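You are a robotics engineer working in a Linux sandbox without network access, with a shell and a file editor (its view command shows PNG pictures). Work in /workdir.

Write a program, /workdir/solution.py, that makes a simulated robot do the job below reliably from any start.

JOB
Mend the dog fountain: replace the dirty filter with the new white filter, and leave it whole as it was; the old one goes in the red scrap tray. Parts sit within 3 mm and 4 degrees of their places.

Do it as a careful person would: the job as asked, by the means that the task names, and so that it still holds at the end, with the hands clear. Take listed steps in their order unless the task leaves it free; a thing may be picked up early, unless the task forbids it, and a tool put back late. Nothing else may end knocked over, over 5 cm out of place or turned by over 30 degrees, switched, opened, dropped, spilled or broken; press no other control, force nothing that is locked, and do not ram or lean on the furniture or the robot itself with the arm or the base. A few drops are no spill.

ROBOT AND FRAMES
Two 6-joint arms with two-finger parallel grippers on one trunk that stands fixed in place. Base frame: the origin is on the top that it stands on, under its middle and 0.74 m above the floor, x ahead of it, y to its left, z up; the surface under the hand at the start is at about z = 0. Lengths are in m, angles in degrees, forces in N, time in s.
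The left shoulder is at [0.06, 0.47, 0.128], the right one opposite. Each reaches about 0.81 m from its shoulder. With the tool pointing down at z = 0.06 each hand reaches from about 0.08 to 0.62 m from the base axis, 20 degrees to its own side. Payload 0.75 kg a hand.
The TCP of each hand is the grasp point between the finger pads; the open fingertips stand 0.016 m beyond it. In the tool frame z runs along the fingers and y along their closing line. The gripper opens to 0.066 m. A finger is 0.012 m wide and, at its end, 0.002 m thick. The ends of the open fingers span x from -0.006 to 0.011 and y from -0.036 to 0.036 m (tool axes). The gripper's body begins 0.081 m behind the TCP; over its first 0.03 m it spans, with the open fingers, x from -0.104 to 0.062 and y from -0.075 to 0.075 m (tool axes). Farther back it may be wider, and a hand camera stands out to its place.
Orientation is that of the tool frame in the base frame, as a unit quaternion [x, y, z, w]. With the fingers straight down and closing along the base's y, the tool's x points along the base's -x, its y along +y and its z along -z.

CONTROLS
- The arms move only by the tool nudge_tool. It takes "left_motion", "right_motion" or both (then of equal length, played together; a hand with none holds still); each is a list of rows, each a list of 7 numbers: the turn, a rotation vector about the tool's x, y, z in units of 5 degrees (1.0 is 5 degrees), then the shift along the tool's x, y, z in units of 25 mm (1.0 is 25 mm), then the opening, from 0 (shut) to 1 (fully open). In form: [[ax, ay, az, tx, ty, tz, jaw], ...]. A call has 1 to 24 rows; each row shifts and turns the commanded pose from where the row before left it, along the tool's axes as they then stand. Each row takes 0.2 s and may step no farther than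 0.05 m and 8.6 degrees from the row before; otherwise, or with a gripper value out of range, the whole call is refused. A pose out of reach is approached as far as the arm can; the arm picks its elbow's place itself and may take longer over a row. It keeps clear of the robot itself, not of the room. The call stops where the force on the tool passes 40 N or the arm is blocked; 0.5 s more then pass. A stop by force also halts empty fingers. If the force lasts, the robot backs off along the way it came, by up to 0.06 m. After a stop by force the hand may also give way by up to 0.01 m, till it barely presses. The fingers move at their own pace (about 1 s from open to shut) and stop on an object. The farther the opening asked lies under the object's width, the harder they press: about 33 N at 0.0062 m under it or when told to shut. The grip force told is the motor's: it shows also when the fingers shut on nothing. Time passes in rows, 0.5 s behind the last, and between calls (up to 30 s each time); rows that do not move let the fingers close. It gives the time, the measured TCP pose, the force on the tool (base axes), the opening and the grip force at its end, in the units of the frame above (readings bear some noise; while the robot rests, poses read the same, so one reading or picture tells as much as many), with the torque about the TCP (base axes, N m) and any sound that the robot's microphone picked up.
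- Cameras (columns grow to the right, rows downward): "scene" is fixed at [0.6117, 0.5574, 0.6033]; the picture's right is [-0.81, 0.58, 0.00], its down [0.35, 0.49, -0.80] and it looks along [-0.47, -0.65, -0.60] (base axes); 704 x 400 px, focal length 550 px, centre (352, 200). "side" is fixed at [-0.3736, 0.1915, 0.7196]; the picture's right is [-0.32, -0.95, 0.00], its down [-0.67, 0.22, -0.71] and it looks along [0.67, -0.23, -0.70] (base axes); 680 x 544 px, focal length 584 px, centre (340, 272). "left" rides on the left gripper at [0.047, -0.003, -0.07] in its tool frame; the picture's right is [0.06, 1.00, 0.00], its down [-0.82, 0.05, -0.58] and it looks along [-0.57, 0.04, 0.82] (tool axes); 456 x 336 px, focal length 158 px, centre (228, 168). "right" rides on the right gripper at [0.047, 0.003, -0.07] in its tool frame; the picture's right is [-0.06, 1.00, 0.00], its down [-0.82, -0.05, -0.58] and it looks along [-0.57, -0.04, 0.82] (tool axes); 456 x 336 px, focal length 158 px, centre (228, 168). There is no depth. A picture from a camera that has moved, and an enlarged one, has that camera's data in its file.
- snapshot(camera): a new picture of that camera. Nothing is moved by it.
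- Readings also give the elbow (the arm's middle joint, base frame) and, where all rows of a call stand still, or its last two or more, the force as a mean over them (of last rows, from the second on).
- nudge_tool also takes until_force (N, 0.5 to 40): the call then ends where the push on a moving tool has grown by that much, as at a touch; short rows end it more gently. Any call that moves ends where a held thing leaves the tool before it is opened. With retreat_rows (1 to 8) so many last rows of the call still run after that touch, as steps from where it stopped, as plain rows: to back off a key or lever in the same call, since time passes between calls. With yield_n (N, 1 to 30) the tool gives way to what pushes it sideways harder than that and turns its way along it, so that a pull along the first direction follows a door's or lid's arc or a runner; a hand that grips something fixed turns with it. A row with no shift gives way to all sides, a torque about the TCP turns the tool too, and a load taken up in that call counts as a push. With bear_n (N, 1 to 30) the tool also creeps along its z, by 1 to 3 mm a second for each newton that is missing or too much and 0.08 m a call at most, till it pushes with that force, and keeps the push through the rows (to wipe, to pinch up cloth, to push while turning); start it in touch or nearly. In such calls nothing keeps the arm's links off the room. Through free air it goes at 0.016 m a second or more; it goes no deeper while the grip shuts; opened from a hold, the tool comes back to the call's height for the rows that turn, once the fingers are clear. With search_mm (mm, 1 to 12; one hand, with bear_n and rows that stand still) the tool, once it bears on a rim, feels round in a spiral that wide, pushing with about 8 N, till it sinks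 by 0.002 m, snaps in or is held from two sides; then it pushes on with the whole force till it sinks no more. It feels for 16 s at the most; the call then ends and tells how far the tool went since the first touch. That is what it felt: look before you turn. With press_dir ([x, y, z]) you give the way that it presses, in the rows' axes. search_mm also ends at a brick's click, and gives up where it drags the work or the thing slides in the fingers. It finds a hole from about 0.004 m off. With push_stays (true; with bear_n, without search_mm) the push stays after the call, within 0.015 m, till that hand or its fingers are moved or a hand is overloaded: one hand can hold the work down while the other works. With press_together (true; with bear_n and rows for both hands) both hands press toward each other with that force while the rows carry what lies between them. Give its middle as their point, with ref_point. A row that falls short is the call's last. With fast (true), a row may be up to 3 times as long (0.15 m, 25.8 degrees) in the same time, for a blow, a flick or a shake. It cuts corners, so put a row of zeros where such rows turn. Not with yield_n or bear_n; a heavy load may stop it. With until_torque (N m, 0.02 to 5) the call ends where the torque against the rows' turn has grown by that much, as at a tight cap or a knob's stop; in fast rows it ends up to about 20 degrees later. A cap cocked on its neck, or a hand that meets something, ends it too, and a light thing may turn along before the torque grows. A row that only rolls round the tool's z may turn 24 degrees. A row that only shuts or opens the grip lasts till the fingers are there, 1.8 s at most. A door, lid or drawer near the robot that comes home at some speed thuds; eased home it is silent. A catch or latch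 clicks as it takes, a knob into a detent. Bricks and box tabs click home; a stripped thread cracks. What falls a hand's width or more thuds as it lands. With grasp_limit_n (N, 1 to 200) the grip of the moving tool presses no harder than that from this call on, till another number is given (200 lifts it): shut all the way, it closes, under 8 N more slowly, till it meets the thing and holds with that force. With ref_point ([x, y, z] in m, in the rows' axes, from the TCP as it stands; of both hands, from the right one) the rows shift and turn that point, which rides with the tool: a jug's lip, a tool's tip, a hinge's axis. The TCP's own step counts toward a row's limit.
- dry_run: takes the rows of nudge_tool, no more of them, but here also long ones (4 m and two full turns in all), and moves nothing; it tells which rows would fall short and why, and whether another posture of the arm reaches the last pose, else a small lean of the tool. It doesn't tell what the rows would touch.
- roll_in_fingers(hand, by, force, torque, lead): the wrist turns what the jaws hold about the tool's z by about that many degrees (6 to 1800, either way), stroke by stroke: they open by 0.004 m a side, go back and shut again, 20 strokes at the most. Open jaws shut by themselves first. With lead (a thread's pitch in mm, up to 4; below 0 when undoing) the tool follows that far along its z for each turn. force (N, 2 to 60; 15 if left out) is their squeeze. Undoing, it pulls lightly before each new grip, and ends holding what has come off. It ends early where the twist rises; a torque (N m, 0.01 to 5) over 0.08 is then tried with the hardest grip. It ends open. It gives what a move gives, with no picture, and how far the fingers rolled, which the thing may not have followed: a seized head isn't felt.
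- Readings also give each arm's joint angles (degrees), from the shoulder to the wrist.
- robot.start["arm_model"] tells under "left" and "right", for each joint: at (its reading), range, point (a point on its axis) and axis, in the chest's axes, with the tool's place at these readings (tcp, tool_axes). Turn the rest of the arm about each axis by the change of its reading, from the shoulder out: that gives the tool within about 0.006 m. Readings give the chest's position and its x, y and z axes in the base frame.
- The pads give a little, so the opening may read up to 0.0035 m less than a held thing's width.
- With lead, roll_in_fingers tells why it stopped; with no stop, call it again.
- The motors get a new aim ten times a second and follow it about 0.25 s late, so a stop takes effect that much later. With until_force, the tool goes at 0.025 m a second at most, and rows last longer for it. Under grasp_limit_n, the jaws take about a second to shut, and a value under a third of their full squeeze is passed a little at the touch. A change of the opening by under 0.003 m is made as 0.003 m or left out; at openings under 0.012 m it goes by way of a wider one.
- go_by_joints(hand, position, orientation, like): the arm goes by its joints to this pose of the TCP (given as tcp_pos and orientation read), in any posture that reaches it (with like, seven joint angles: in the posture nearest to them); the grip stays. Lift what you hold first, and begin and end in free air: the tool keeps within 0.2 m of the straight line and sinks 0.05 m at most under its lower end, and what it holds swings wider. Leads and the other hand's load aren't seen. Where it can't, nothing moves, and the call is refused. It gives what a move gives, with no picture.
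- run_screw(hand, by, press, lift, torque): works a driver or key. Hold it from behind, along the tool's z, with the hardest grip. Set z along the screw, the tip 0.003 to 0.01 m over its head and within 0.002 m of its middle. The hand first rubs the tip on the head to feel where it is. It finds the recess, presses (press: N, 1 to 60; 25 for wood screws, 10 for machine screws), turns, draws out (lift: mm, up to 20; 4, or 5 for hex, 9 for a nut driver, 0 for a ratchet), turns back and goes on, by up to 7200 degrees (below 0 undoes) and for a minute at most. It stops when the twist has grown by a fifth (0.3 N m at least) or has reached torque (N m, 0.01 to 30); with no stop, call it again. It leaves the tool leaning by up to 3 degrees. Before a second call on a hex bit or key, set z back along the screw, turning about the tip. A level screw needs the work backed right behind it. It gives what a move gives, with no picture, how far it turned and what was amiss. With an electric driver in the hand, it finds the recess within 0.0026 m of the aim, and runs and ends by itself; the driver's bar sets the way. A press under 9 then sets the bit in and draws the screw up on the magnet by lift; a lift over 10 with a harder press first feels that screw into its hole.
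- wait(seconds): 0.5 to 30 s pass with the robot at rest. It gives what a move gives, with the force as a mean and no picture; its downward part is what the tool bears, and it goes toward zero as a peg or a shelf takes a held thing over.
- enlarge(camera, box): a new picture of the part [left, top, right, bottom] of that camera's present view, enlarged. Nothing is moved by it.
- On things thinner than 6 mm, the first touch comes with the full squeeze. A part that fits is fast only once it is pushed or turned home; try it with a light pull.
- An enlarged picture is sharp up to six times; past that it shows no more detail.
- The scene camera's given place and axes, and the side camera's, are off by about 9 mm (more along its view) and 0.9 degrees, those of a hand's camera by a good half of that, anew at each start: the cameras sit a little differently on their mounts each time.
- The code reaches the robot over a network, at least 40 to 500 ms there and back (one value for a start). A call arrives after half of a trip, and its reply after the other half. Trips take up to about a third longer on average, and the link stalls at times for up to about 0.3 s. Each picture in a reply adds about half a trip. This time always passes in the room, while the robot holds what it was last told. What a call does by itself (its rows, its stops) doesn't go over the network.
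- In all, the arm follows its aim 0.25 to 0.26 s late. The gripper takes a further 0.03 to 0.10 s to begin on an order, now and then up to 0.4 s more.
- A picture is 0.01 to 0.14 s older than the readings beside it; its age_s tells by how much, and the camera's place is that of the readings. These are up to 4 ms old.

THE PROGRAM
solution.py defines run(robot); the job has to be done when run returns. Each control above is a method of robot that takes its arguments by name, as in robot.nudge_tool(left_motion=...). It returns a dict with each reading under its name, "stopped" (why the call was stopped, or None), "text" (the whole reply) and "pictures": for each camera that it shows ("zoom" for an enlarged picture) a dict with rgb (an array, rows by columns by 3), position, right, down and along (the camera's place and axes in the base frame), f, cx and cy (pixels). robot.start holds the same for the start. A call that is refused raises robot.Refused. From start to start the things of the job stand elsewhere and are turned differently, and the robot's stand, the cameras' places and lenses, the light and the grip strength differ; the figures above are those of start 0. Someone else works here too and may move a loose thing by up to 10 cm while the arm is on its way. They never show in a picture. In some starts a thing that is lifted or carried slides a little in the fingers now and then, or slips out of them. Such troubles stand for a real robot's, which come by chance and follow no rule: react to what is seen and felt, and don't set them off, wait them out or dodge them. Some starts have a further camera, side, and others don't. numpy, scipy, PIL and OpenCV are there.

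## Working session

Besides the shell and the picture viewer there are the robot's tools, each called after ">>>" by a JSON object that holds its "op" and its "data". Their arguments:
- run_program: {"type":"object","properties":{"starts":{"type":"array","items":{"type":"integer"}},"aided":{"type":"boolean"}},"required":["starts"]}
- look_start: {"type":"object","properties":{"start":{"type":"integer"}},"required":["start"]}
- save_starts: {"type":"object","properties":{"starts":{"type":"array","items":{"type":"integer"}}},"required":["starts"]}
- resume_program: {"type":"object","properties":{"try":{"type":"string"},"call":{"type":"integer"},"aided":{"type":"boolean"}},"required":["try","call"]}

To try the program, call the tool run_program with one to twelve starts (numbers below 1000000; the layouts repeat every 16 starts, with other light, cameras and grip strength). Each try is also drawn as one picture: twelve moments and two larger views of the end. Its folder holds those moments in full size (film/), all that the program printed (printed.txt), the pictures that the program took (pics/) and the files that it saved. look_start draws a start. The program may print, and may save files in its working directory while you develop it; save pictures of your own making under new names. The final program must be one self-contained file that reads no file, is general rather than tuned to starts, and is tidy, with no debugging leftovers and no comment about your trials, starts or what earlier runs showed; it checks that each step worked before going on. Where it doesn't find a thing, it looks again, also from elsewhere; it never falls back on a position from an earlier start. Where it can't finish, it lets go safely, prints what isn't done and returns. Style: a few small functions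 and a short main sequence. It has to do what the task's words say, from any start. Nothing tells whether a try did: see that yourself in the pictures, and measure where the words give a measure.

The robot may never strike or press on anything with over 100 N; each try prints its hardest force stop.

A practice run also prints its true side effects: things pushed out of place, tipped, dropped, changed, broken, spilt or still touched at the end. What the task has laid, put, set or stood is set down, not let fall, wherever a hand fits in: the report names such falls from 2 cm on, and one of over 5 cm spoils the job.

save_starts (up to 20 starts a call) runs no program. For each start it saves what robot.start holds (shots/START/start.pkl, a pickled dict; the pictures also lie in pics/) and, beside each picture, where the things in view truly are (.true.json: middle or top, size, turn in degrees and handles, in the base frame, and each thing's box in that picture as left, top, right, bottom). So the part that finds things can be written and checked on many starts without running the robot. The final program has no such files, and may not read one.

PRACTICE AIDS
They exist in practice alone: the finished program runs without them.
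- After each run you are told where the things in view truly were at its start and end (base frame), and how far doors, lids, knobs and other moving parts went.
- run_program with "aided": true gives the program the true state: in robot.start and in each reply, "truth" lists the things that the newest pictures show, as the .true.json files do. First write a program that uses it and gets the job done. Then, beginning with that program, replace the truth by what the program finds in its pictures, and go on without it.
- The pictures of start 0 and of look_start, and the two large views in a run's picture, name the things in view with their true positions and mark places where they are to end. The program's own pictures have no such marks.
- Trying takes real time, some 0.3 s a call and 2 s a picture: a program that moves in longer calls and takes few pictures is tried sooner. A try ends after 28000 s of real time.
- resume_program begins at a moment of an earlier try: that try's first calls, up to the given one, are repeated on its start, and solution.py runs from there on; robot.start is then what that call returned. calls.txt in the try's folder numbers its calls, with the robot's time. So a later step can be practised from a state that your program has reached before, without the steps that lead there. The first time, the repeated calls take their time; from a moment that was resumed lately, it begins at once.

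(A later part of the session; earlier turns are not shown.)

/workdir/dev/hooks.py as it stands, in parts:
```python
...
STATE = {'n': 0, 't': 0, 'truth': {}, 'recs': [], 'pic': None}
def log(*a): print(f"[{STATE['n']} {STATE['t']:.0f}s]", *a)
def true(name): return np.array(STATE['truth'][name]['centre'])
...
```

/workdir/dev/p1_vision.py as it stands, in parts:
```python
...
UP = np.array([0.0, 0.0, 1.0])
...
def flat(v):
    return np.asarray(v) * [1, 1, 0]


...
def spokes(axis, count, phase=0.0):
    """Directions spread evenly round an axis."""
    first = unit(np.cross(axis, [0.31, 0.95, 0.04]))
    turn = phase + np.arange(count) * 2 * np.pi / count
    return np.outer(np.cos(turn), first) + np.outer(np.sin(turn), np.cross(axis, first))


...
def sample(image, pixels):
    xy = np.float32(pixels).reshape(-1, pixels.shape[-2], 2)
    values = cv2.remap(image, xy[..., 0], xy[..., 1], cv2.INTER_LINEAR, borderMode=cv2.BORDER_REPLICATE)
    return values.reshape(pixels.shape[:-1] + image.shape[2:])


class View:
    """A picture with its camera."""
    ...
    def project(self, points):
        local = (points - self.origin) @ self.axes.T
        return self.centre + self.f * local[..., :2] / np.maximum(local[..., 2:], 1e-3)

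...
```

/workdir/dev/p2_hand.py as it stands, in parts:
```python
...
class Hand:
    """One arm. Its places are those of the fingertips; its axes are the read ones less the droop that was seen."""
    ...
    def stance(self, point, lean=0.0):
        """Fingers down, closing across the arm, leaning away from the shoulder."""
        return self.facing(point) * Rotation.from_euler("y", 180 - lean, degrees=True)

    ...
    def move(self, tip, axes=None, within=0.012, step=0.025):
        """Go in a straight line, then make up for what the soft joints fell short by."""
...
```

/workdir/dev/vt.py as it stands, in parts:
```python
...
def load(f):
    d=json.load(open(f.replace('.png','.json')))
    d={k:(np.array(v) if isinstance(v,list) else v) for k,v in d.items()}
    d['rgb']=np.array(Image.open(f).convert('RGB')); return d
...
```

```bash
cd /workdir; ls runs/010_start0; cut -c1-160 runs/010_start0/calls.txt | tail -75
```

```text
calls.txt
film
film.png
pics
printed.txt
recs.pkl
solution.py
228 288.3 s nudge_tool
229 288.7 s enlarge
230 290.1 s nudge_tool
231 290.5 s enlarge
232 291.8 s nudge_tool
233 292.2 s enlarge
234 293.4 s nudge_tool
235 294.4 s nudge_tool
236 295.4 s nudge_tool
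237 296.4 s nudge_tool
238 297.5 s nudge_tool
239 298.6 s nudge_tool
240 300.4 s nudge_tool
241 300.7 s snapshot
242 302.3 s nudge_tool
243 303.7 s nudge_tool
244 305.2 s nudge_tool
245 306.7 s nudge_tool
246 308.1 s nudge_tool
247 309.6 s nudge_tool
248 311.0 s nudge_tool
249 312.5 s nudge_tool
250 314.0 s nudge_tool
251 315.2 s nudge_tool
252 316.8 s nudge_tool
253 318.2 s nudge_tool
254 319.7 s nudge_tool
255 320.9 s nudge_tool
256 322.4 s nudge_tool
257 323.8 s nudge_tool
258 325.2 s nudge_tool
259 326.4 s nudge_tool
260 328.9 s nudge_tool
261 329.3 s snapshot
262 330.7 s nudge_tool
263 331.1 s snapshot
264 331.6 s snapshot
265 333.0 s nudge_tool
266 334.3 s nudge_tool
267 335.3 s nudge_tool
268 336.4 s nudge_tool
269 337.4 s nudge_tool
270 338.4 s nudge_tool
271 338.8 s snapshot
272 340.1 s nudge_tool
273 341.1 s nudge_tool
274 342.1 s nudge_tool
275 343.2 s nudge_tool
276 344.2 s nudge_tool
277 345.2 s nudge_tool
278 345.6 s snapshot
279 346.9 s nudge_tool
280 347.9 s nudge_tool
281 348.3 s snapshot
282 348.8 s snapshot
283 350.3 s nudge_tool
284 350.6 s snapshot
285 352.1 s nudge_tool
286 352.4 s snapshot
287 353.0 s snapshot
288 353.5 s snapshot
289 354.7 s nudge_tool
290 355.1 s snapshot
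291 356.3 s nudge_tool
292 356.6 s snapshot
293 358.0 s nudge_tool
294 360.5 s nudge_tool
295 361.8 s nudge_tool
296 362.9 s nudge_tool
297 364.3 s nudge_tool
298 364.6 s enlarge
299 365.1 s enlarge
300 365.6 s enlarge
301 366.9 s nudge_tool
302 370.2 s nudge_tool
```

```bash
cd /workdir; cat > solution.py <<'EOF'
import numpy as np
def show(tag, r):
    T = {t['name']: t for t in r.get('truth', [])}
    s = ' '.join(f"{k.split()[-1]}={np.round(np.array(v['centre'])*1000,1).tolist()}/{v['tilt']}" for k, v in T.items() if 'fountain' in k and 'card' not in k)
    print(tag, np.round(np.array(r['right_tcp_pos'])*1000,1), r['right_contact_force'], r['right_grip_width'], r['stopped'], [l for l in r['text'].splitlines() if 'heard' in l], s)
def run(robot):
    show('start', robot.start)
    for i in range(12):
        r = robot.nudge_tool(right_motion=[[0,0,0,0,0,0.04,0]])
        show(i, r)
        if r['right_contact_force'][2] > 33 or r['stopped']: break
    r = robot.snapshot(camera='right'); show('snap', r)
    r = robot.snapshot(camera='scene'); show('snap', r)
    print(r['truth'])
EOF
```

```text
(no output)
```

>>> {"op": "resume_program", "data": {"try": "010_start0", "call": 292, "aided": true}}

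```text
start 0: the program crashed; ended at 370 s after 13 calls; force stops 0; side effects: fountain bell is still touched; picture: runs/011_start0/film.png
truly, at the start (base frame, m): dog fountain bowl middle [0.198, -0.1, 0.039], turned 129.0 degrees; white filter middle [0.139, 0.256, 0.016], turned -132.0 degrees; fountain drinking dish middle [0.198, -0.1, 0.075], turned 129.0 degrees; fountain spout middle [0.198, -0.1, 0.095], turned 129.0 degrees; fountain bell middle [0.198, -0.1, 0.13], turned 129.0 degrees; scrap tray top [0.011, 0.194, 0.004], turned 91.0 degrees; filter board middle [0.146, 0.192, 0.004], turned 93.0 degrees; red scrap tray middle [0.011, 0.194, 0.013], turned 91.0 degrees
truly, at the end (base frame, m): dog fountain bowl middle [0.197, -0.101, 0.039], turned 129.0 degrees; white filter middle [0.198, -0.103, 0.05], turned -138.0 degrees; fountain drinking dish middle [0.197, -0.101, 0.075], turned 132.0 degrees; fountain spout middle [0.197, -0.101, 0.095], turned 130.0 degrees; fountain bell middle [0.197, -0.101, 0.13], turned 129.0 degrees; dirty filter middle [0.011, 0.191, 0.014], turned 104.0 degrees; scrap tray top [0.011, 0.194, 0.004], turned 91.0 degrees; filter board middle [0.146, 0.191, 0.004], turned 93.0 degrees; dog fountain leaflet middle [-0.165, -0.01, 0.133], turned 90.0 degrees; red scrap tray middle [0.011, 0.194, 0.013], turned 91.0 degrees
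 39.0]/0 dish=[197.0, -101.0, 75.0]/0 spout=[198.0, -101.0, 96.0]/1 bell=[198.0, -100.0, 132.0]/0 leaflet=[-165.0, -10.0, 133.0]/0
4 [203.9 -96.7 142.5] [2.0, 2.6, 13.7] 0.0529 None [] bowl=[197.0, -101.0, 39.0]/0 dish=[197.0, -101.0, 75.0]/0 spout=[198.0, -101.0, 96.0]/1 bell=[198.0, -100.0, 132.0]/0 leaflet=[-165.0, -10.0, 133.0]/0
5 [203.9 -96.3 141.9] [0.7, 2.0, 14.7] 0.0529 None [] bowl=[197.0, -101.0, 39.0]/0 dish=[197.0, -101.0, 75.0]/0 spout=[198.0, -101.0, 96.0]/2 bell=[198.0, -99.0, 132.0]/0 leaflet=[-165.0, -10.0, 133.0]/0
6 [203.9 -96.2 141.8] [0.1, 0.4, 14.3] 0.0529 None [] bowl=[197.0, -101.0, 39.0]/0 dish=[197.0, -101.0, 75.0]/0 spout=[198.0, -100.0, 96.0]/2 bell=[198.0, -99.0, 132.0]/0 leaflet=[-165.0, -10.0, 133.0]/0
7 [203.9 -96.2 141.6] [0.2, 0.3, 13.9] 0.0529 None ['heard: snap'] bowl=[197.0, -101.0, 39.0]/0 dish=[197.0, -101.0, 75.0]/0 spout=[198.0, -100.0, 96.0]/2 bell=[198.0, -99.0, 131.0]/1 leaflet=[-165.0, -10.0, 133.0]/0
8 [204.1 -96.  141.5] [0.6, -0.6, 15.4] 0.0529 None [] bowl=[197.0, -101.0, 39.0]/0 dish=[197.0, -101.0, 75.0]/0 spout=[198.0, -100.0, 96.0]/2 bell=[198.0, -99.0, 131.0]/2 leaflet=[-165.0, -10.0, 133.0]/0
9 [203.6 -97.8 140.5] [0.2, -2.2, 17.5] 0.0528 None ['heard: snap'] bowl=[197.0, -101.0, 39.0]/0 dish=[197.0, -101.0, 75.0]/0 spout=[197.0, -101.0, 95.0]/0 bell=[197.0, -101.0, 130.0]/0 leaflet=[-165.0, -10.0, 133.0]/0
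10 [203.6 -97.8 140.5] [-1.1, -3.2, 19.6] 0.0528 None [] bowl=[197.0, -101.0, 39.0]/0 dish=[197.0, -101.0, 75.0]/0 spout=[197.0, -101.0, 95.0]/0 bell=[197.0, -101.0, 130.0]/0 leaflet=[-165.0, -10.0, 133.0]/0
11 [203.6 -97.8 140.5] [-1.8, -3.4, 20.6] 0.0528 None [] bowl=[197.0, -101.0, 39.0]/0 dish=[197.0, -101.0, 75.0]/0 spout=[197.0, -101.0, 95.0]/0 bell=[197.0, -101.0, 130.0]/0 leaflet=[-165.0, -10.0, 133.0]/0
Traceback (most recent call last):
  File "solution.py", line 12, in run
    r = robot.snapshot(camera='right'); show('snap', r)
                                        ~~~~^^^^^^^^^^^
  File "solution.py", line 5, in show
    print(tag, np.round(np.array(r['right_tcp_pos'])*1000,1), r['right_contact_force'], r['right_grip_width'], r['stopped'], [l for l in r['text'].splitlines() if 'heard' in l], s)
                                 ~^^^^^^^^^^^^^^^^^
KeyError: 'right_tcp_pos'
```

```bash
cd /workdir; cat dev/mont.py dev/vt.py dev/tv.py; ls shots/0 shots/0/pics; python3 - <<'EOF'
import pickle, numpy as np
for s in range(16):
    d = pickle.load(open(f'shots/{s}/start.pkl','rb'))
    print(s, np.round(d['left_tcp_pos'],2), np.round(d['right_tcp_pos'],2), np.round(d['chest position'],3), np.round(d['arm_model']['left']['point'][1],3), np.round(d['left_orientation'],2))
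EOF
```

```text
import sys,os
from PIL import Image, ImageDraw
if os.path.exists('/tmp/a.png'): os.remove('/tmp/a.png')
cols=int(sys.argv[1]); fs=sys.argv[2:]
w=int(os.environ.get('W',456)); h=int(w*336/456)
W=Image.new('RGB',(w*cols,h*((len(fs)+cols-1)//cols)))
for i,f in enumerate(fs):
    m=Image.open(f).convert('RGB'); k=min(w/m.width,h/m.height); m=m.resize((int(m.width*k),int(m.height*k)),Image.LANCZOS)
    ImageDraw.Draw(m).text((3,3),f.split('/')[-1],fill=(255,255,0))
    W.paste(m,((i%cols)*w,(i//cols)*h))
W.save('/tmp/a.png')
import json,numpy as np,cv2
from PIL import Image
from scipy.spatial.transform import Rotation as Rot
from scipy.optimize import least_squares
from scipy import ndimage as ndi
np.set_printoptions(precision=4,suppress=True,linewidth=200)
def load(f):
    d=json.load(open(f.replace('.png','.json')))
    d={k:(np.array(v) if isinstance(v,list) else v) for k,v in d.items()}
    d['rgb']=np.array(Image.open(f).convert('RGB')); return d
def proj(pic,P):
    d=np.asarray(P)-pic['position']; z=d@pic['along']
    return np.stack([pic['cx']+pic['f']*(d@pic['right'])/z-.5,pic['cy']+pic['f']*(d@pic['down'])/z-.5],-1)
def blobs(pic,k=25,thr=0.65):
    g=cv2.GaussianBlur(pic['rgb'].mean(2).astype(np.float32),(0,0),0.7)
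    cl=cv2.morphologyEx(g,cv2.MORPH_CLOSE,cv2.getStructuringElement(cv2.MORPH_ELLIPSE,(k,k)))
    dark=1-g/np.maximum(cl,1)
    n,lab,st,ce=cv2.connectedComponentsWithStats((dark>1-thr).astype(np.uint8))
    out=[]
    for i in range(1,n):
        x,y,w,h,a=st[i]
        if a<4 or a<0.55*w*h or max(w,h)>3*min(w,h): continue
        out.append(ce[i])
    return np.array(out)
from p1_vision import *
import vt,time
from PIL import Image, ImageDraw
def overlay(view,rgb,items,k=1):
    im=Image.fromarray(rgb).resize((rgb.shape[1]*k,rgb.shape[0]*k),Image.LANCZOS); d=ImageDraw.Draw(im)
    for part,pose in items:
        P=part.edges(view,pose)[0]
        if part is DISH: pass
        for (u,v),c in zip(view.project(P),sample(view.clear,view.project(P))):
            u,v=(u+.5)*k,(v+.5)*k
            if abs(u)<1e4 and abs(v)<1e4: d.ellipse([u-.8,v-.8,u+.8,v+.8],fill=(255,0,255) if c>.99 else (0,255,0))
    return im
def show(n,p): print(f'{n:14s}',np.round(p.foot*1000,1),np.round(np.degrees(p.axis[:2]),1),round(p.score,2))
if __name__=='__main__':
  c=np.array([0.198,-0.1,0])
  for f in ['005_start0/pics/004_right','005_start0/pics/005_zoom','005_start0/pics/010_right','005_start0/pics/020_zoom','005_start0/pics/022_zoom','006_start0/pics/044_left','007_start0/pics/052_left','007_start0/pics/056_left']:
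    pic=vt.load(f'../runs/{f}.png'); v=View(pic); print(f); t=time.time()
    d=fit_dish(v,Pose(c+[0,0,.062])); show('dish',d)
    if not d.score: continue
    for part,g in((BOWL,Pose(d.at(-.062)+[.002,-.002,.002],d.axis)),(BELL,Pose(d.at(.0555)+[.002,-.002,.002],d.axis))):
        p=fit_edges(v,part,g); show(part.name,Pose(p.at(.062 if part is BOWL else -.0555)-d.foot,p.axis-d.axis,p.score))
  for f in ['007_start0/pics/067_zoom','007_start0/pics/069_right','008_start0/pics/079_right']:
    pic=vt.load(f'../runs/{f}.png'); v=View(pic); print(f)
    b=fit_edges(v,OPEN_BOWL,Pose(c+[0.007,0,0]),reach=.01); show('bowl',b)
    p=fit_edges(v,OLD_FILTER,Pose(b.at(.04)+[.002,-.002,.002],b.axis)); show('filter',Pose(p.at(0)-b.at(.04),p.axis-b.axis,p.score))
shots/0:
pics
start.pkl

shots/0/pics:
000_left.json
000_left.png
000_left.true.json
000_right.json
000_right.png
000_right.true.json
000_scene.json
000_scene.png
000_scene.true.json
000_side.json
000_side.png
000_side.true.json
0 [0.33 0.12 0.26] [ 0.3  -0.19  0.26] [0.    0.    0.128] [0.06 0.47 0.  ] [ 0.    1.    0.01 -0.01]
1 [0.32 0.14 0.26] [ 0.33 -0.12  0.26] [ 0.    -0.     0.128] [0.06 0.47 0.  ] [ 0.    1.    0.01 -0.01]
2 [0.4  0.47 0.29] [ 0.31 -0.37  0.3 ] [-0.    -0.     0.128] [0.06 0.47 0.  ] [ 0.    1.    0.   -0.01]
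3 [0.32 0.15 0.26] [ 0.34 -0.1   0.26] [ 0.    -0.     0.128] [0.06 0.47 0.  ] [ 0.    1.    0.01 -0.01]
4 [0.3  0.47 0.32] [ 0.33 -0.48  0.32] [-0.     0.     0.128] [0.06 0.47 0.  ] [ 0.    1.    0.   -0.01]
5 [0.28 0.07 0.3 ] [ 0.33 -0.25  0.26] [ 0.    -0.     0.128] [0.06 0.47 0.  ] [ 0.    1.    0.01 -0.  ]
6 [0.32 0.15 0.26] [ 0.33 -0.12  0.26] [-0.    -0.     0.128] [0.06 0.47 0.  ] [ 0.    1.    0.01 -0.01]
7 [0.31 0.17 0.26] [ 0.27 -0.1   0.29] [-0.     0.     0.128] [0.06 0.47 0.  ] [ 0.    1.    0.01 -0.01]
8 [0.3  0.47 0.32] [ 0.28 -0.31  0.34] [ 0.    -0.     0.128] [0.06 0.47 0.  ] [-0.    1.    0.   -0.01]
9 [0.28 0.05 0.26] [ 0.39 -0.33  0.26] [0.    0.    0.128] [0.06 0.47 0.  ] [ 0.    1.    0.01 -0.  ]
10 [0.33 0.11 0.26] [ 0.3  -0.18  0.26] [-0.    -0.     0.128] [0.06 0.47 0.  ] [ 0.    1.    0.01 -0.01]
11 [0.3  0.47 0.32] [ 0.27 -0.39  0.36] [ 0.    -0.     0.128] [0.06 0.47 0.  ] [ 0.    1.    0.   -0.01]
12 [0.3  0.47 0.32] [ 0.32 -0.4   0.33] [ 0.    -0.     0.128] [0.06 0.47 0.  ] [ 0.    1.    0.   -0.01]
13 [0.39 0.35 0.26] [ 0.3  -0.47  0.32] [ 0.    -0.     0.128] [0.06 0.47 0.  ] [ 0.    1.    0.   -0.01]
14 [0.39 0.39 0.29] [ 0.3  -0.47  0.32] [-0.    -0.     0.128] [0.06 0.47 0.  ] [ 0.    1.    0.   -0.01]
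15 [0.4  0.47 0.26] [ 0.39 -0.38  0.26] [-0.     0.     0.128] [0.06 0.47 0.  ] [ 0.    1.    0.   -0.01]
```

```bash
cd /workdir; W=420 python3 dev/mont.py 4 shots/0/pics/*scene.png shots/0/pics/*side.png shots/0/pics/*left.png shots/0/pics/*right.png shots/2/pics/*scene.png shots/2/pics/*side.png shots/2/pics/*left.png shots/2/pics/*right.png shots/12/pics/*scene.png shots/12/pics/*side.png shots/12/pics/*left.png shots/12/pics/*right.png
```

```text
(no output)
```

View /tmp/a.png

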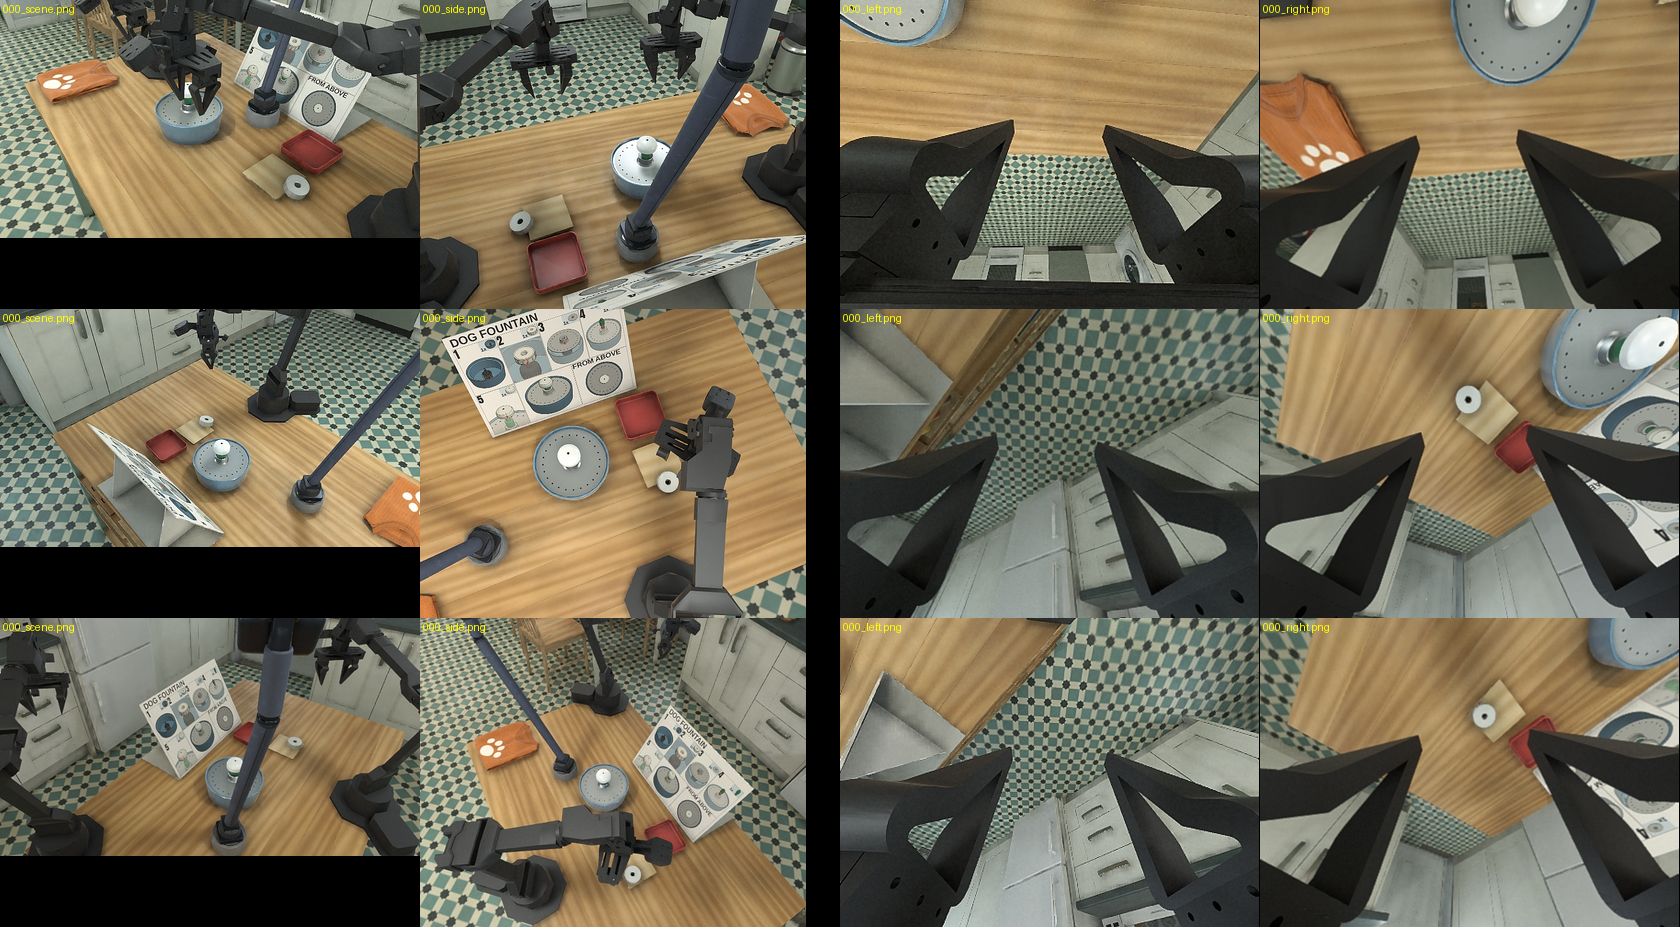

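```bash
cd /workdir; cat > solution.py <<'EOF'
import numpy as np
def show(tag, r):
    T = {t['name']: t for t in r.get('truth', [])}
    s = ' '.join(f"{k.split()[-1]}={np.round(np.array(v['centre'])*1000,1).tolist()}/{v['tilt']}" for k, v in T.items() if k.split()[-1] in ('bowl','spout','bell'))
    print(tag, r['t'], np.round(np.array(r['right_tcp_pos'])*1000,1), r['right_contact_force'], r['right_grip_width'], r['stopped'], [l for l in r['text'].splitlines() if 'heard' in l], s)
def run(robot):
    r = robot.nudge_tool(right_motion=[[0,0,0,0,0,0,0]]*10, bear_n=24)
    show('bear', r); print(r['text'][:900])
    r = robot.nudge_tool(right_motion=[[0,0,0,0,0,0,0]]); show('still', r)
    r = robot.nudge_tool(right_motion=[[0,0,0,0,0,0,1]]); show('open', r)
    r = robot.nudge_tool(right_motion=[[0,0,0,0,0,-0.4,1]]*5); show('up', r)
EOF
```

```text
(no output)
```

>>> {"op": "resume_program", "data": {"try": "010_start0", "call": 292, "aided": true}}

```text
start 0: the program ran to its end; ended at 364 s after 4 calls; force stops 0; side effects: none; picture: runs/012_start0/film.png
truly, at the start (base frame, m): dog fountain bowl middle [0.198, -0.1, 0.039], turned 129.0 degrees; white filter middle [0.139, 0.256, 0.016], turned -132.0 degrees; fountain drinking dish middle [0.198, -0.1, 0.075], turned 129.0 degrees; fountain spout middle [0.198, -0.1, 0.095], turned 129.0 degrees; fountain bell middle [0.198, -0.1, 0.13], turned 129.0 degrees; scrap tray top [0.011, 0.194, 0.004], turned 91.0 degrees; filter board middle [0.146, 0.192, 0.004], turned 93.0 degrees; red scrap tray middle [0.011, 0.194, 0.013], turned 91.0 degrees
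truly, at the end (base frame, m): dog fountain bowl middle [0.197, -0.101, 0.039], turned 129.0 degrees; fountain drinking dish middle [0.197, -0.101, 0.075], turned 132.0 degrees; fountain spout middle [0.197, -0.101, 0.095], turned 130.0 degrees; fountain bell middle [0.197, -0.101, 0.13], turned 129.0 degrees; dirty filter middle [0.011, 0.191, 0.014], turned 104.0 degrees; scrap tray top [0.011, 0.194, 0.004], turned 91.0 degrees; filter board middle [0.146, 0.191, 0.004], turned 93.0 degrees; dog fountain leaflet middle [-0.165, -0.01, 0.133], turned 90.0 degrees; red scrap tray middle [0.011, 0.194, 0.013], turned 91.0 degrees
bear 359.6 [203.4 -97.8 139.9] [-2.4, -4.9, 26.3] 0.0528 None ['heard: snap, snap'] bowl=[197.0, -101.0, 39.0]/0 spout=[197.0, -101.0, 95.0]/0 bell=[197.0, -101.0, 130.0]/0
t: 359.6
left_tcp_pos: [0.3039, 0.4706, 0.3008]
left_orientation: [0.001, 0.999, -0.037, -0.009]
left_contact_force: [-0.3, 0.1, -0.4]
left_mean force: [-0.06, 0.06, 0.14]
left_ft_torque: [-0.03, 0.02, 0.04]
left_grip_width: 0.0658
left_finger_force: 0.0
left_joint angles: [-3.6, -19.5, 0.0, 96.2, 4.3, 104.7, -2.7]
left_elbow: [0.0159, 0.467, 0.4309]
right_tcp_pos: [0.2034, -0.0978, 0.1399]
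right_orientation: [-0.565, 0.825, -0.013, 0.02]
right_contact_force: [-2.4, -4.9, 26.3]
right_mean force: [-1.53, -3.83, 22.58]
right_ft_torque: [-0.33, 0.19, 0.02]
right_grip_width: 0.0528
right_finger_force: 33.1
right_joint angles: [70.2, 8.9, 0.0, 95.7, -2.6, 74.5, 2.0]
right_elbow: [0.0958, -0.3708, 0.4149]
right joints allow a turn about the tool's z of: [170.0, -170.0]
chest position: [0.0, 0.0001, 0.1279]
chest axes: [[1.0, 0.0, 0.0002], [0.0, 1.0, -0.0001], [-0.0002, 0.0001, 1.0]]
heard: sna
still 360.6 [203.4 -97.8 139.9] [-1.8, -5.1, 25.3] 0.0528 None [] bowl=[197.0, -101.0, 39.0]/0 spout=[197.0, -101.0, 95.0]/0 bell=[197.0, -101.0, 130.0]/0
open 361.9 [203.5 -98.4 123.1] [0.7, 1.0, 2.3] 0.0658 None [] bowl=[197.0, -101.0, 39.0]/0 spout=[197.0, -101.0, 95.0]/0 bell=[197.0, -101.0, 130.0]/0
up 363.8 [ 201.7 -101.1  160. ] [0.4, 0.1, -3.0] 0.0658 None [] bowl=[197.0, -101.0, 39.0]/0 spout=[197.0, -101.0, 95.0]/0 bell=[197.0, -101.0, 130.0]/0
```

```bash
cd /workdir/dev; cat > p3_pan.py <<'EOF'

def job(robot):
    out = []
    for name in ("left", "right"):
        hand = Hand(robot, name)
        hand.move(flat(hand.tip) + 0.33 * UP, within=0.03)
        for yaw in (90, 25):
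            a = np.radians(yaw) * -np.sign(hand.shoulder[1])
            spot = flat(hand.shoulder) + [0.24 * np.cos(a), 0.24 * np.sin(a), 0.33]
            hand.move(spot, hand.stance(spot, 12), within=0.03, step=0.04)
            r = robot.snapshot(camera=name)
            out.append(dict(name=name, pic=r['pictures'][name], reading={k: v for k, v in hand.reading.items() if k not in ('pictures',)}, truth=dict(STATE['truth'])))
            log(name, yaw, hand.tip * 1000)
    r = robot.snapshot(camera='scene')
    out.append(dict(name='scene', pic=r['pictures']['scene'], truth=dict(STATE['truth'])))
    pickle.dump(out, open('pan.pkl', 'wb'))
EOF
cat p1_vision.py p2_hand.py p3_pan.py hooks.py > ../solution.py
```

```text
(no output)
```

>>> {"op": "run_program", "data": {"starts": [0,2,12,13], "aided": true}}

```text
start 0: the program ran to its end; ended at 20 s after 11 calls; force stops 0; side effects: none; picture: runs/013_start0/film.png
truly, at the start (base frame, m): dog fountain bowl middle [0.198, -0.1, 0.039], turned 129.0 degrees; white filter middle [0.139, 0.256, 0.016], turned -132.0 degrees; fountain drinking dish middle [0.198, -0.1, 0.075], turned 129.0 degrees; fountain spout middle [0.198, -0.1, 0.095], turned 129.0 degrees; fountain bell middle [0.198, -0.1, 0.13], turned 129.0 degrees; scrap tray top [0.011, 0.194, 0.004], turned 91.0 degrees; filter board middle [0.146, 0.192, 0.004], turned 93.0 degrees; red scrap tray middle [0.011, 0.194, 0.013], turned 91.0 degrees
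truly, at the end (base frame, m): dog fountain bowl middle [0.198, -0.1, 0.039], turned 129.0 degrees; white filter middle [0.139, 0.256, 0.016], turned -132.0 degrees; fountain drinking dish middle [0.198, -0.1, 0.075], turned 129.0 degrees; fountain spout middle [0.198, -0.1, 0.095], turned 129.0 degrees; fountain bell middle [0.198, -0.1, 0.13], turned 129.0 degrees; scrap tray top [0.011, 0.194, 0.004], turned 91.0 degrees; orange t-shirt middle [0.38, -0.561, 0.011], its own corners (two of the hem, then the upper outer ends) [[0.26, -0.585, 0.013], [0.262, -0.52, 0.009], [0.348, -0.491, 0.009], [0.347, -0.634, 0.011]], the middle of its top edge [0.255, -0.564, 0.008], 27% lying open; filter board middle [0.146, 0.192, 0.004], turned 93.0 degrees
[1 2s] TEXT left hand out of reach, approached as far as the arm can: row 4 (row 4: joint 5 at its end (1 is at the shoulder); short by 0.014 m and 0.0 degrees)
[3 6s] left 90 [ 59.6 229.3 328.8]
[5 9s] left 25 [273.2 367.4 325. ]
[8 15s] right 90 [  60.5 -228.6  331.7]
[10 19s] right 25 [ 275.4 -367.9  324.4]

start 2: the program ran to its end; ended at 20 s after 11 calls; force stops 0; side effects: none; picture: runs/013_start2/film.png
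truly, at the start (base frame, m): dog fountain bowl middle [0.273, -0.113, 0.039], turned -61.0 degrees; white filter middle [0.334, -0.356, 0.017], turned -50.0 degrees; fountain drinking dish middle [0.273, -0.113, 0.075], turned -61.0 degrees; fountain spout middle [0.273, -0.113, 0.095], turned -61.0 degrees; fountain bell middle [0.273, -0.113, 0.13], turned -61.0 degrees; scrap tray top [0.479, -0.222, 0.004], turned -49.0 degrees; filter board middle [0.378, -0.315, 0.004], turned -45.0 degrees; red scrap tray middle [0.479, -0.222, 0.013], turned -49.0 degrees
truly, at the end (base frame, m): dog fountain bowl middle [0.273, -0.113, 0.039], turned -61.0 degrees; white filter middle [0.334, -0.356, 0.017], turned -50.0 degrees; fountain drinking dish middle [0.273, -0.113, 0.075], turned -61.0 degrees; fountain spout middle [0.273, -0.113, 0.095], turned -61.0 degrees; fountain bell middle [0.273, -0.113, 0.13], turned -61.0 degrees; scrap tray top [0.479, -0.222, 0.004], turned -49.0 degrees; filter board middle [0.378, -0.315, 0.004], turned -45.0 degrees; red scrap tray middle [0.479, -0.222, 0.013], turned -49.0 degrees
[3 6s] left 90 [ 62.3 232.5 324.1]
[5 9s] left 25 [273.4 363.8 329. ]
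[8 15s] right 90 [  61.2 -231.7  326.7]
[10 19s] right 25 [ 275.5 -363.4  327.4]

start 12: the program ran to its end; ended at 16 s after 11 calls; force stops 0; side effects: none; picture: runs/013_start12/film.png
truly, at the start (base frame, m): dog fountain bowl middle [0.187, -0.057, 0.039], turned -57.0 degrees; white filter middle [0.37, -0.347, 0.018], turned -12.0 degrees; fountain drinking dish middle [0.187, -0.057, 0.075], turned -57.0 degrees; fountain spout middle [0.187, -0.057, 0.095], turned -57.0 degrees; fountain bell middle [0.187, -0.057, 0.13], turned -57.0 degrees; filter board middle [0.371, -0.314, 0.004], turned -46.0 degrees; red scrap tray middle [0.455, -0.195, 0.013], turned -51.0 degrees
truly, at the end (base frame, m): dog fountain bowl middle [0.187, -0.057, 0.039], turned -57.0 degrees; white filter middle [0.37, -0.347, 0.018], turned -12.0 degrees; fountain drinking dish middle [0.187, -0.057, 0.075], turned -57.0 degrees; fountain spout middle [0.187, -0.057, 0.095], turned -57.0 degrees; fountain bell middle [0.187, -0.057, 0.13], turned -57.0 degrees; scrap tray top [0.455, -0.195, 0.004], turned -51.0 degrees; filter board middle [0.371, -0.314, 0.004], turned -46.0 degrees; red scrap tray middle [0.455, -0.195, 0.013], turned -51.0 degrees
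[3 5s] left 90 [ 62.4 234.1 327. ]
[5 8s] left 25 [275.9 361.9 325.6]
[8 13s] right 90 [  64.  -232.5  327.2]
[10 16s] right 25 [ 274.  -362.5  329.5]

start 13: the program ran to its end; ended at 17 s after 11 calls; force stops 0; side effects: none; picture: runs/013_start13/film.png
truly, at the start (base frame, m): dog fountain bowl middle [0.207, 0.005, 0.039], turned 102.0 degrees; white filter middle [0.147, 0.232, 0.018], turned -8.0 degrees; fountain drinking dish middle [0.207, 0.005, 0.075], turned 102.0 degrees; fountain spout middle [0.207, 0.005, 0.095], turned 102.0 degrees; fountain bell middle [0.207, 0.005, 0.13], turned 102.0 degrees; scrap tray top [0.019, 0.202, 0.004], turned 92.0 degrees; orange t-shirt middle [0.38, -0.561, 0.011], its own corners (two of the hem, then the upper outer ends) [[0.26, -0.585, 0.013], [0.262, -0.52, 0.009], [0.348, -0.491, 0.009], [0.347, -0.634, 0.011]], the middle of its top edge [0.255, -0.564, 0.008], 27% lying open; filter board middle [0.155, 0.19, 0.004], turned 90.0 degrees
truly, at the end (base frame, m): dog fountain bowl middle [0.207, 0.005, 0.039], turned 102.0 degrees; white filter middle [0.147, 0.232, 0.018], turned -8.0 degrees; fountain drinking dish middle [0.207, 0.005, 0.075], turned 102.0 degrees; fountain spout middle [0.207, 0.005, 0.095], turned 102.0 degrees; fountain bell middle [0.207, 0.005, 0.13], turned 102.0 degrees; scrap tray top [0.019, 0.202, 0.004], turned 92.0 degrees; orange t-shirt middle [0.38, -0.561, 0.011], its own corners (two of the hem, then the upper outer ends) [[0.26, -0.585, 0.013], [0.262, -0.52, 0.009], [0.348, -0.491, 0.009], [0.347, -0.634, 0.011]], the middle of its top edge [0.255, -0.564, 0.008], 27% lying open; filter board middle [0.155, 0.19, 0.004],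 turned 90.0 degrees
[3 5s] left 90 [ 60.2 230.2 327.1]
[5 8s] left 25 [275.9 366.8 326.1]
[8 13s] right 90 [  62.6 -234.7  320.7]
[10 16s] right 25 [ 274.2 -363.6  329.8]
```

```bash
ls /workdir/runs
```

```text
002_start12
003_start15
004_start0
005_start0
006_start0
007_start0
008_start0
010_start0
011_start0
012_start0
013_start0
013_start12
013_start13
013_start2
```

```bash
cd /workdir; W=400 python3 dev/mont.py 4 $(for s in 0 13 2 12; do ls runs/013_start$s/pics/*.png | grep -v '/000_' | grep -v scene; done); ls runs/013_start0/pics | head -30
```

```text
000_left.json
000_left.png
000_right.json
000_right.png
000_scene.json
000_scene.png
000_side.json
000_side.png
004_left.json
004_left.png
006_left.json
006_left.png
010_right.json
010_right.png
013_right.json
013_right.png
014_scene.json
014_scene.png
```

View /tmp/a.png

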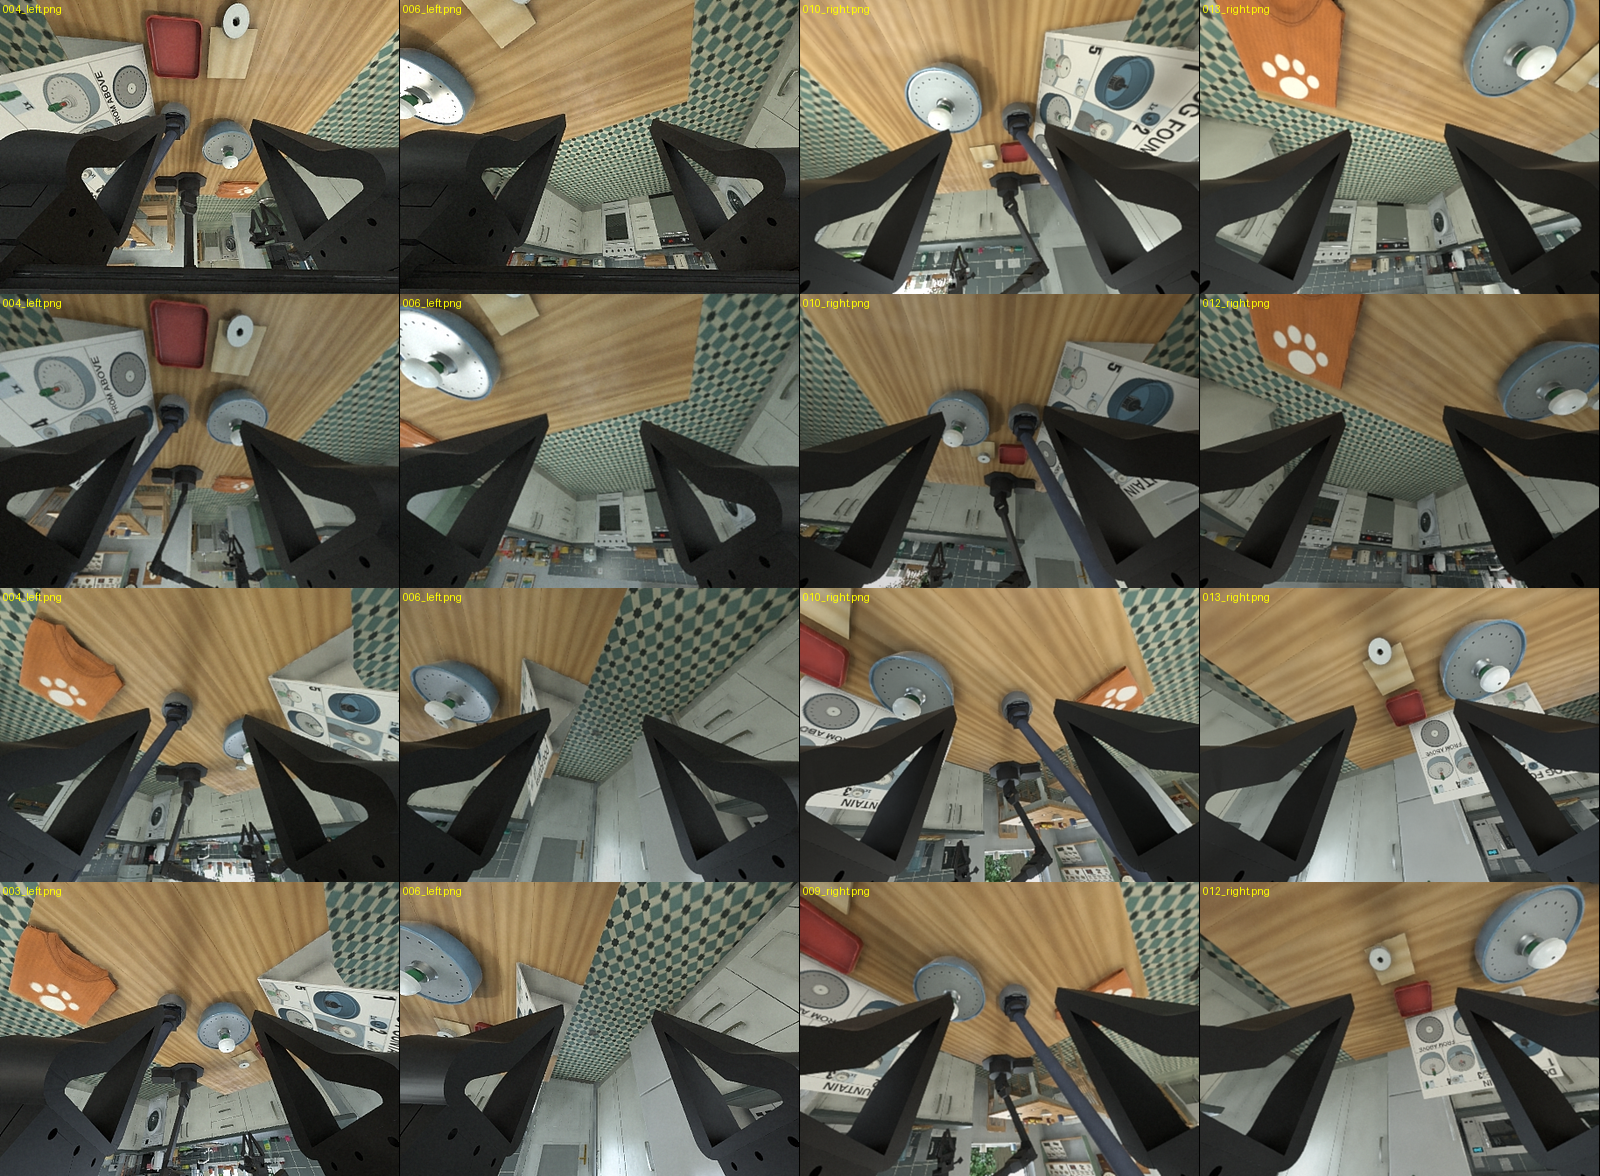

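```bash
cd /workdir/dev; cat > c1.py <<'EOF'
from p1_vision import *
import vt, glob, json
np.set_printoptions(precision=2, suppress=True, linewidth=200)
rows = {}
woods = []
for f in sorted(glob.glob('../shots/*/pics/000_s*.png')):
    pic = vt.load(f); v = View(pic); T = json.load(open(f.replace('.png', '.true.json')))
    T = T if isinstance(T, list) else T.get('things', T)
    T = {t['name']: t for t in T}
    R, G, B = np.moveaxis(v.image, 2, 0)
    feat = np.dstack([R - B, R - G, G])
    w = (R - B > 0.35) & (R - G < 0.5 * (R - B))
    wood = np.median(feat[w], axis=0); woods.append(wood)
    sd = np.percentile(feat[w] - wood, [3, 97], axis=0); rows.setdefault('woodlo', []).append(sd[0]); rows.setdefault('woodhi', []).append(sd[1])
    for n, dz, r in (('white filter', .01, .016), ('red scrap tray', -.009, .025), ('filter board', .004, .03), ('orange t-shirt', 0.005, .04), ('fountain drinking dish', -.01, .055), ('fountain bell', 0.008, .01)):
        if n not in T: continue
        px = v.project(np.array(T[n]['centre']) + dz * UP + r * spokes(UP, 24))
        c = np.median(sample(np.float32(feat), px), axis=0)
        if c[2] > 4.0: rows.setdefault(n, []).append(c - wood)
print('wood', np.percentile(woods, [0, 10, 50, 90, 100], axis=0).T)
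for k, r in rows.items(): print(k, len(r), np.percentile(r, [10, 25, 50, 75, 90], axis=0).T.tolist() and np.round(np.percentile(r, [10, 25, 50, 75, 90], axis=0).T, 2).tolist())
EOF
python3 c1.py
```

```text
wood [[0.41 0.46 0.51 0.59 0.65]
 [0.12 0.14 0.17 0.21 0.24]
 [4.77 4.86 4.95 5.06 5.15]]
woodlo 72 [[-0.18, -0.15, -0.12, -0.1, -0.09], [-0.06, -0.05, -0.04, -0.04, -0.04], [-0.65, -0.56, -0.46, -0.36, -0.31]]
woodhi 72 [[0.09, 0.1, 0.11, 0.22, 0.31], [0.04, 0.05, 0.05, 0.18, 0.24], [0.17, 0.18, 0.2, 0.22, 0.24]]
white filter 71 [[-0.56, -0.54, -0.52, -0.49, -0.24], [-0.22, -0.22, -0.21, -0.2, -0.08], [-0.02, 0.09, 0.24, 0.37, 0.41]]
red scrap tray 61 [[-0.1, 0.0, 0.16, 0.22, 0.24], [0.17, 0.29, 0.45, 0.5, 0.52], [-0.77, -0.72, -0.64, -0.47, -0.38]]
filter board 72 [[-0.44, -0.29, -0.25, -0.21, -0.2], [-0.17, -0.12, -0.11, -0.1, -0.1], [-0.05, 0.05, 0.12, 0.2, 0.23]]
fountain drinking dish 72 [[-0.62, -0.59, -0.56, -0.54, -0.5], [-0.26, -0.25, -0.23, -0.23, -0.2], [-0.03, 0.03, 0.11, 0.26, 0.47]]
fountain bell 72 [[-0.58, -0.57, -0.55, -0.52, -0.48], [-0.23, -0.22, -0.22, -0.21, -0.18], [0.05, 0.36, 0.51, 0.55, 0.58]]
orange t-shirt 12 [[-0.36, -0.06, 0.24, 0.31, 0.38], [-0.13, -0.03, 0.19, 0.23, 0.25], [-0.58, -0.21, -0.07, -0.04, 0.0]]
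```

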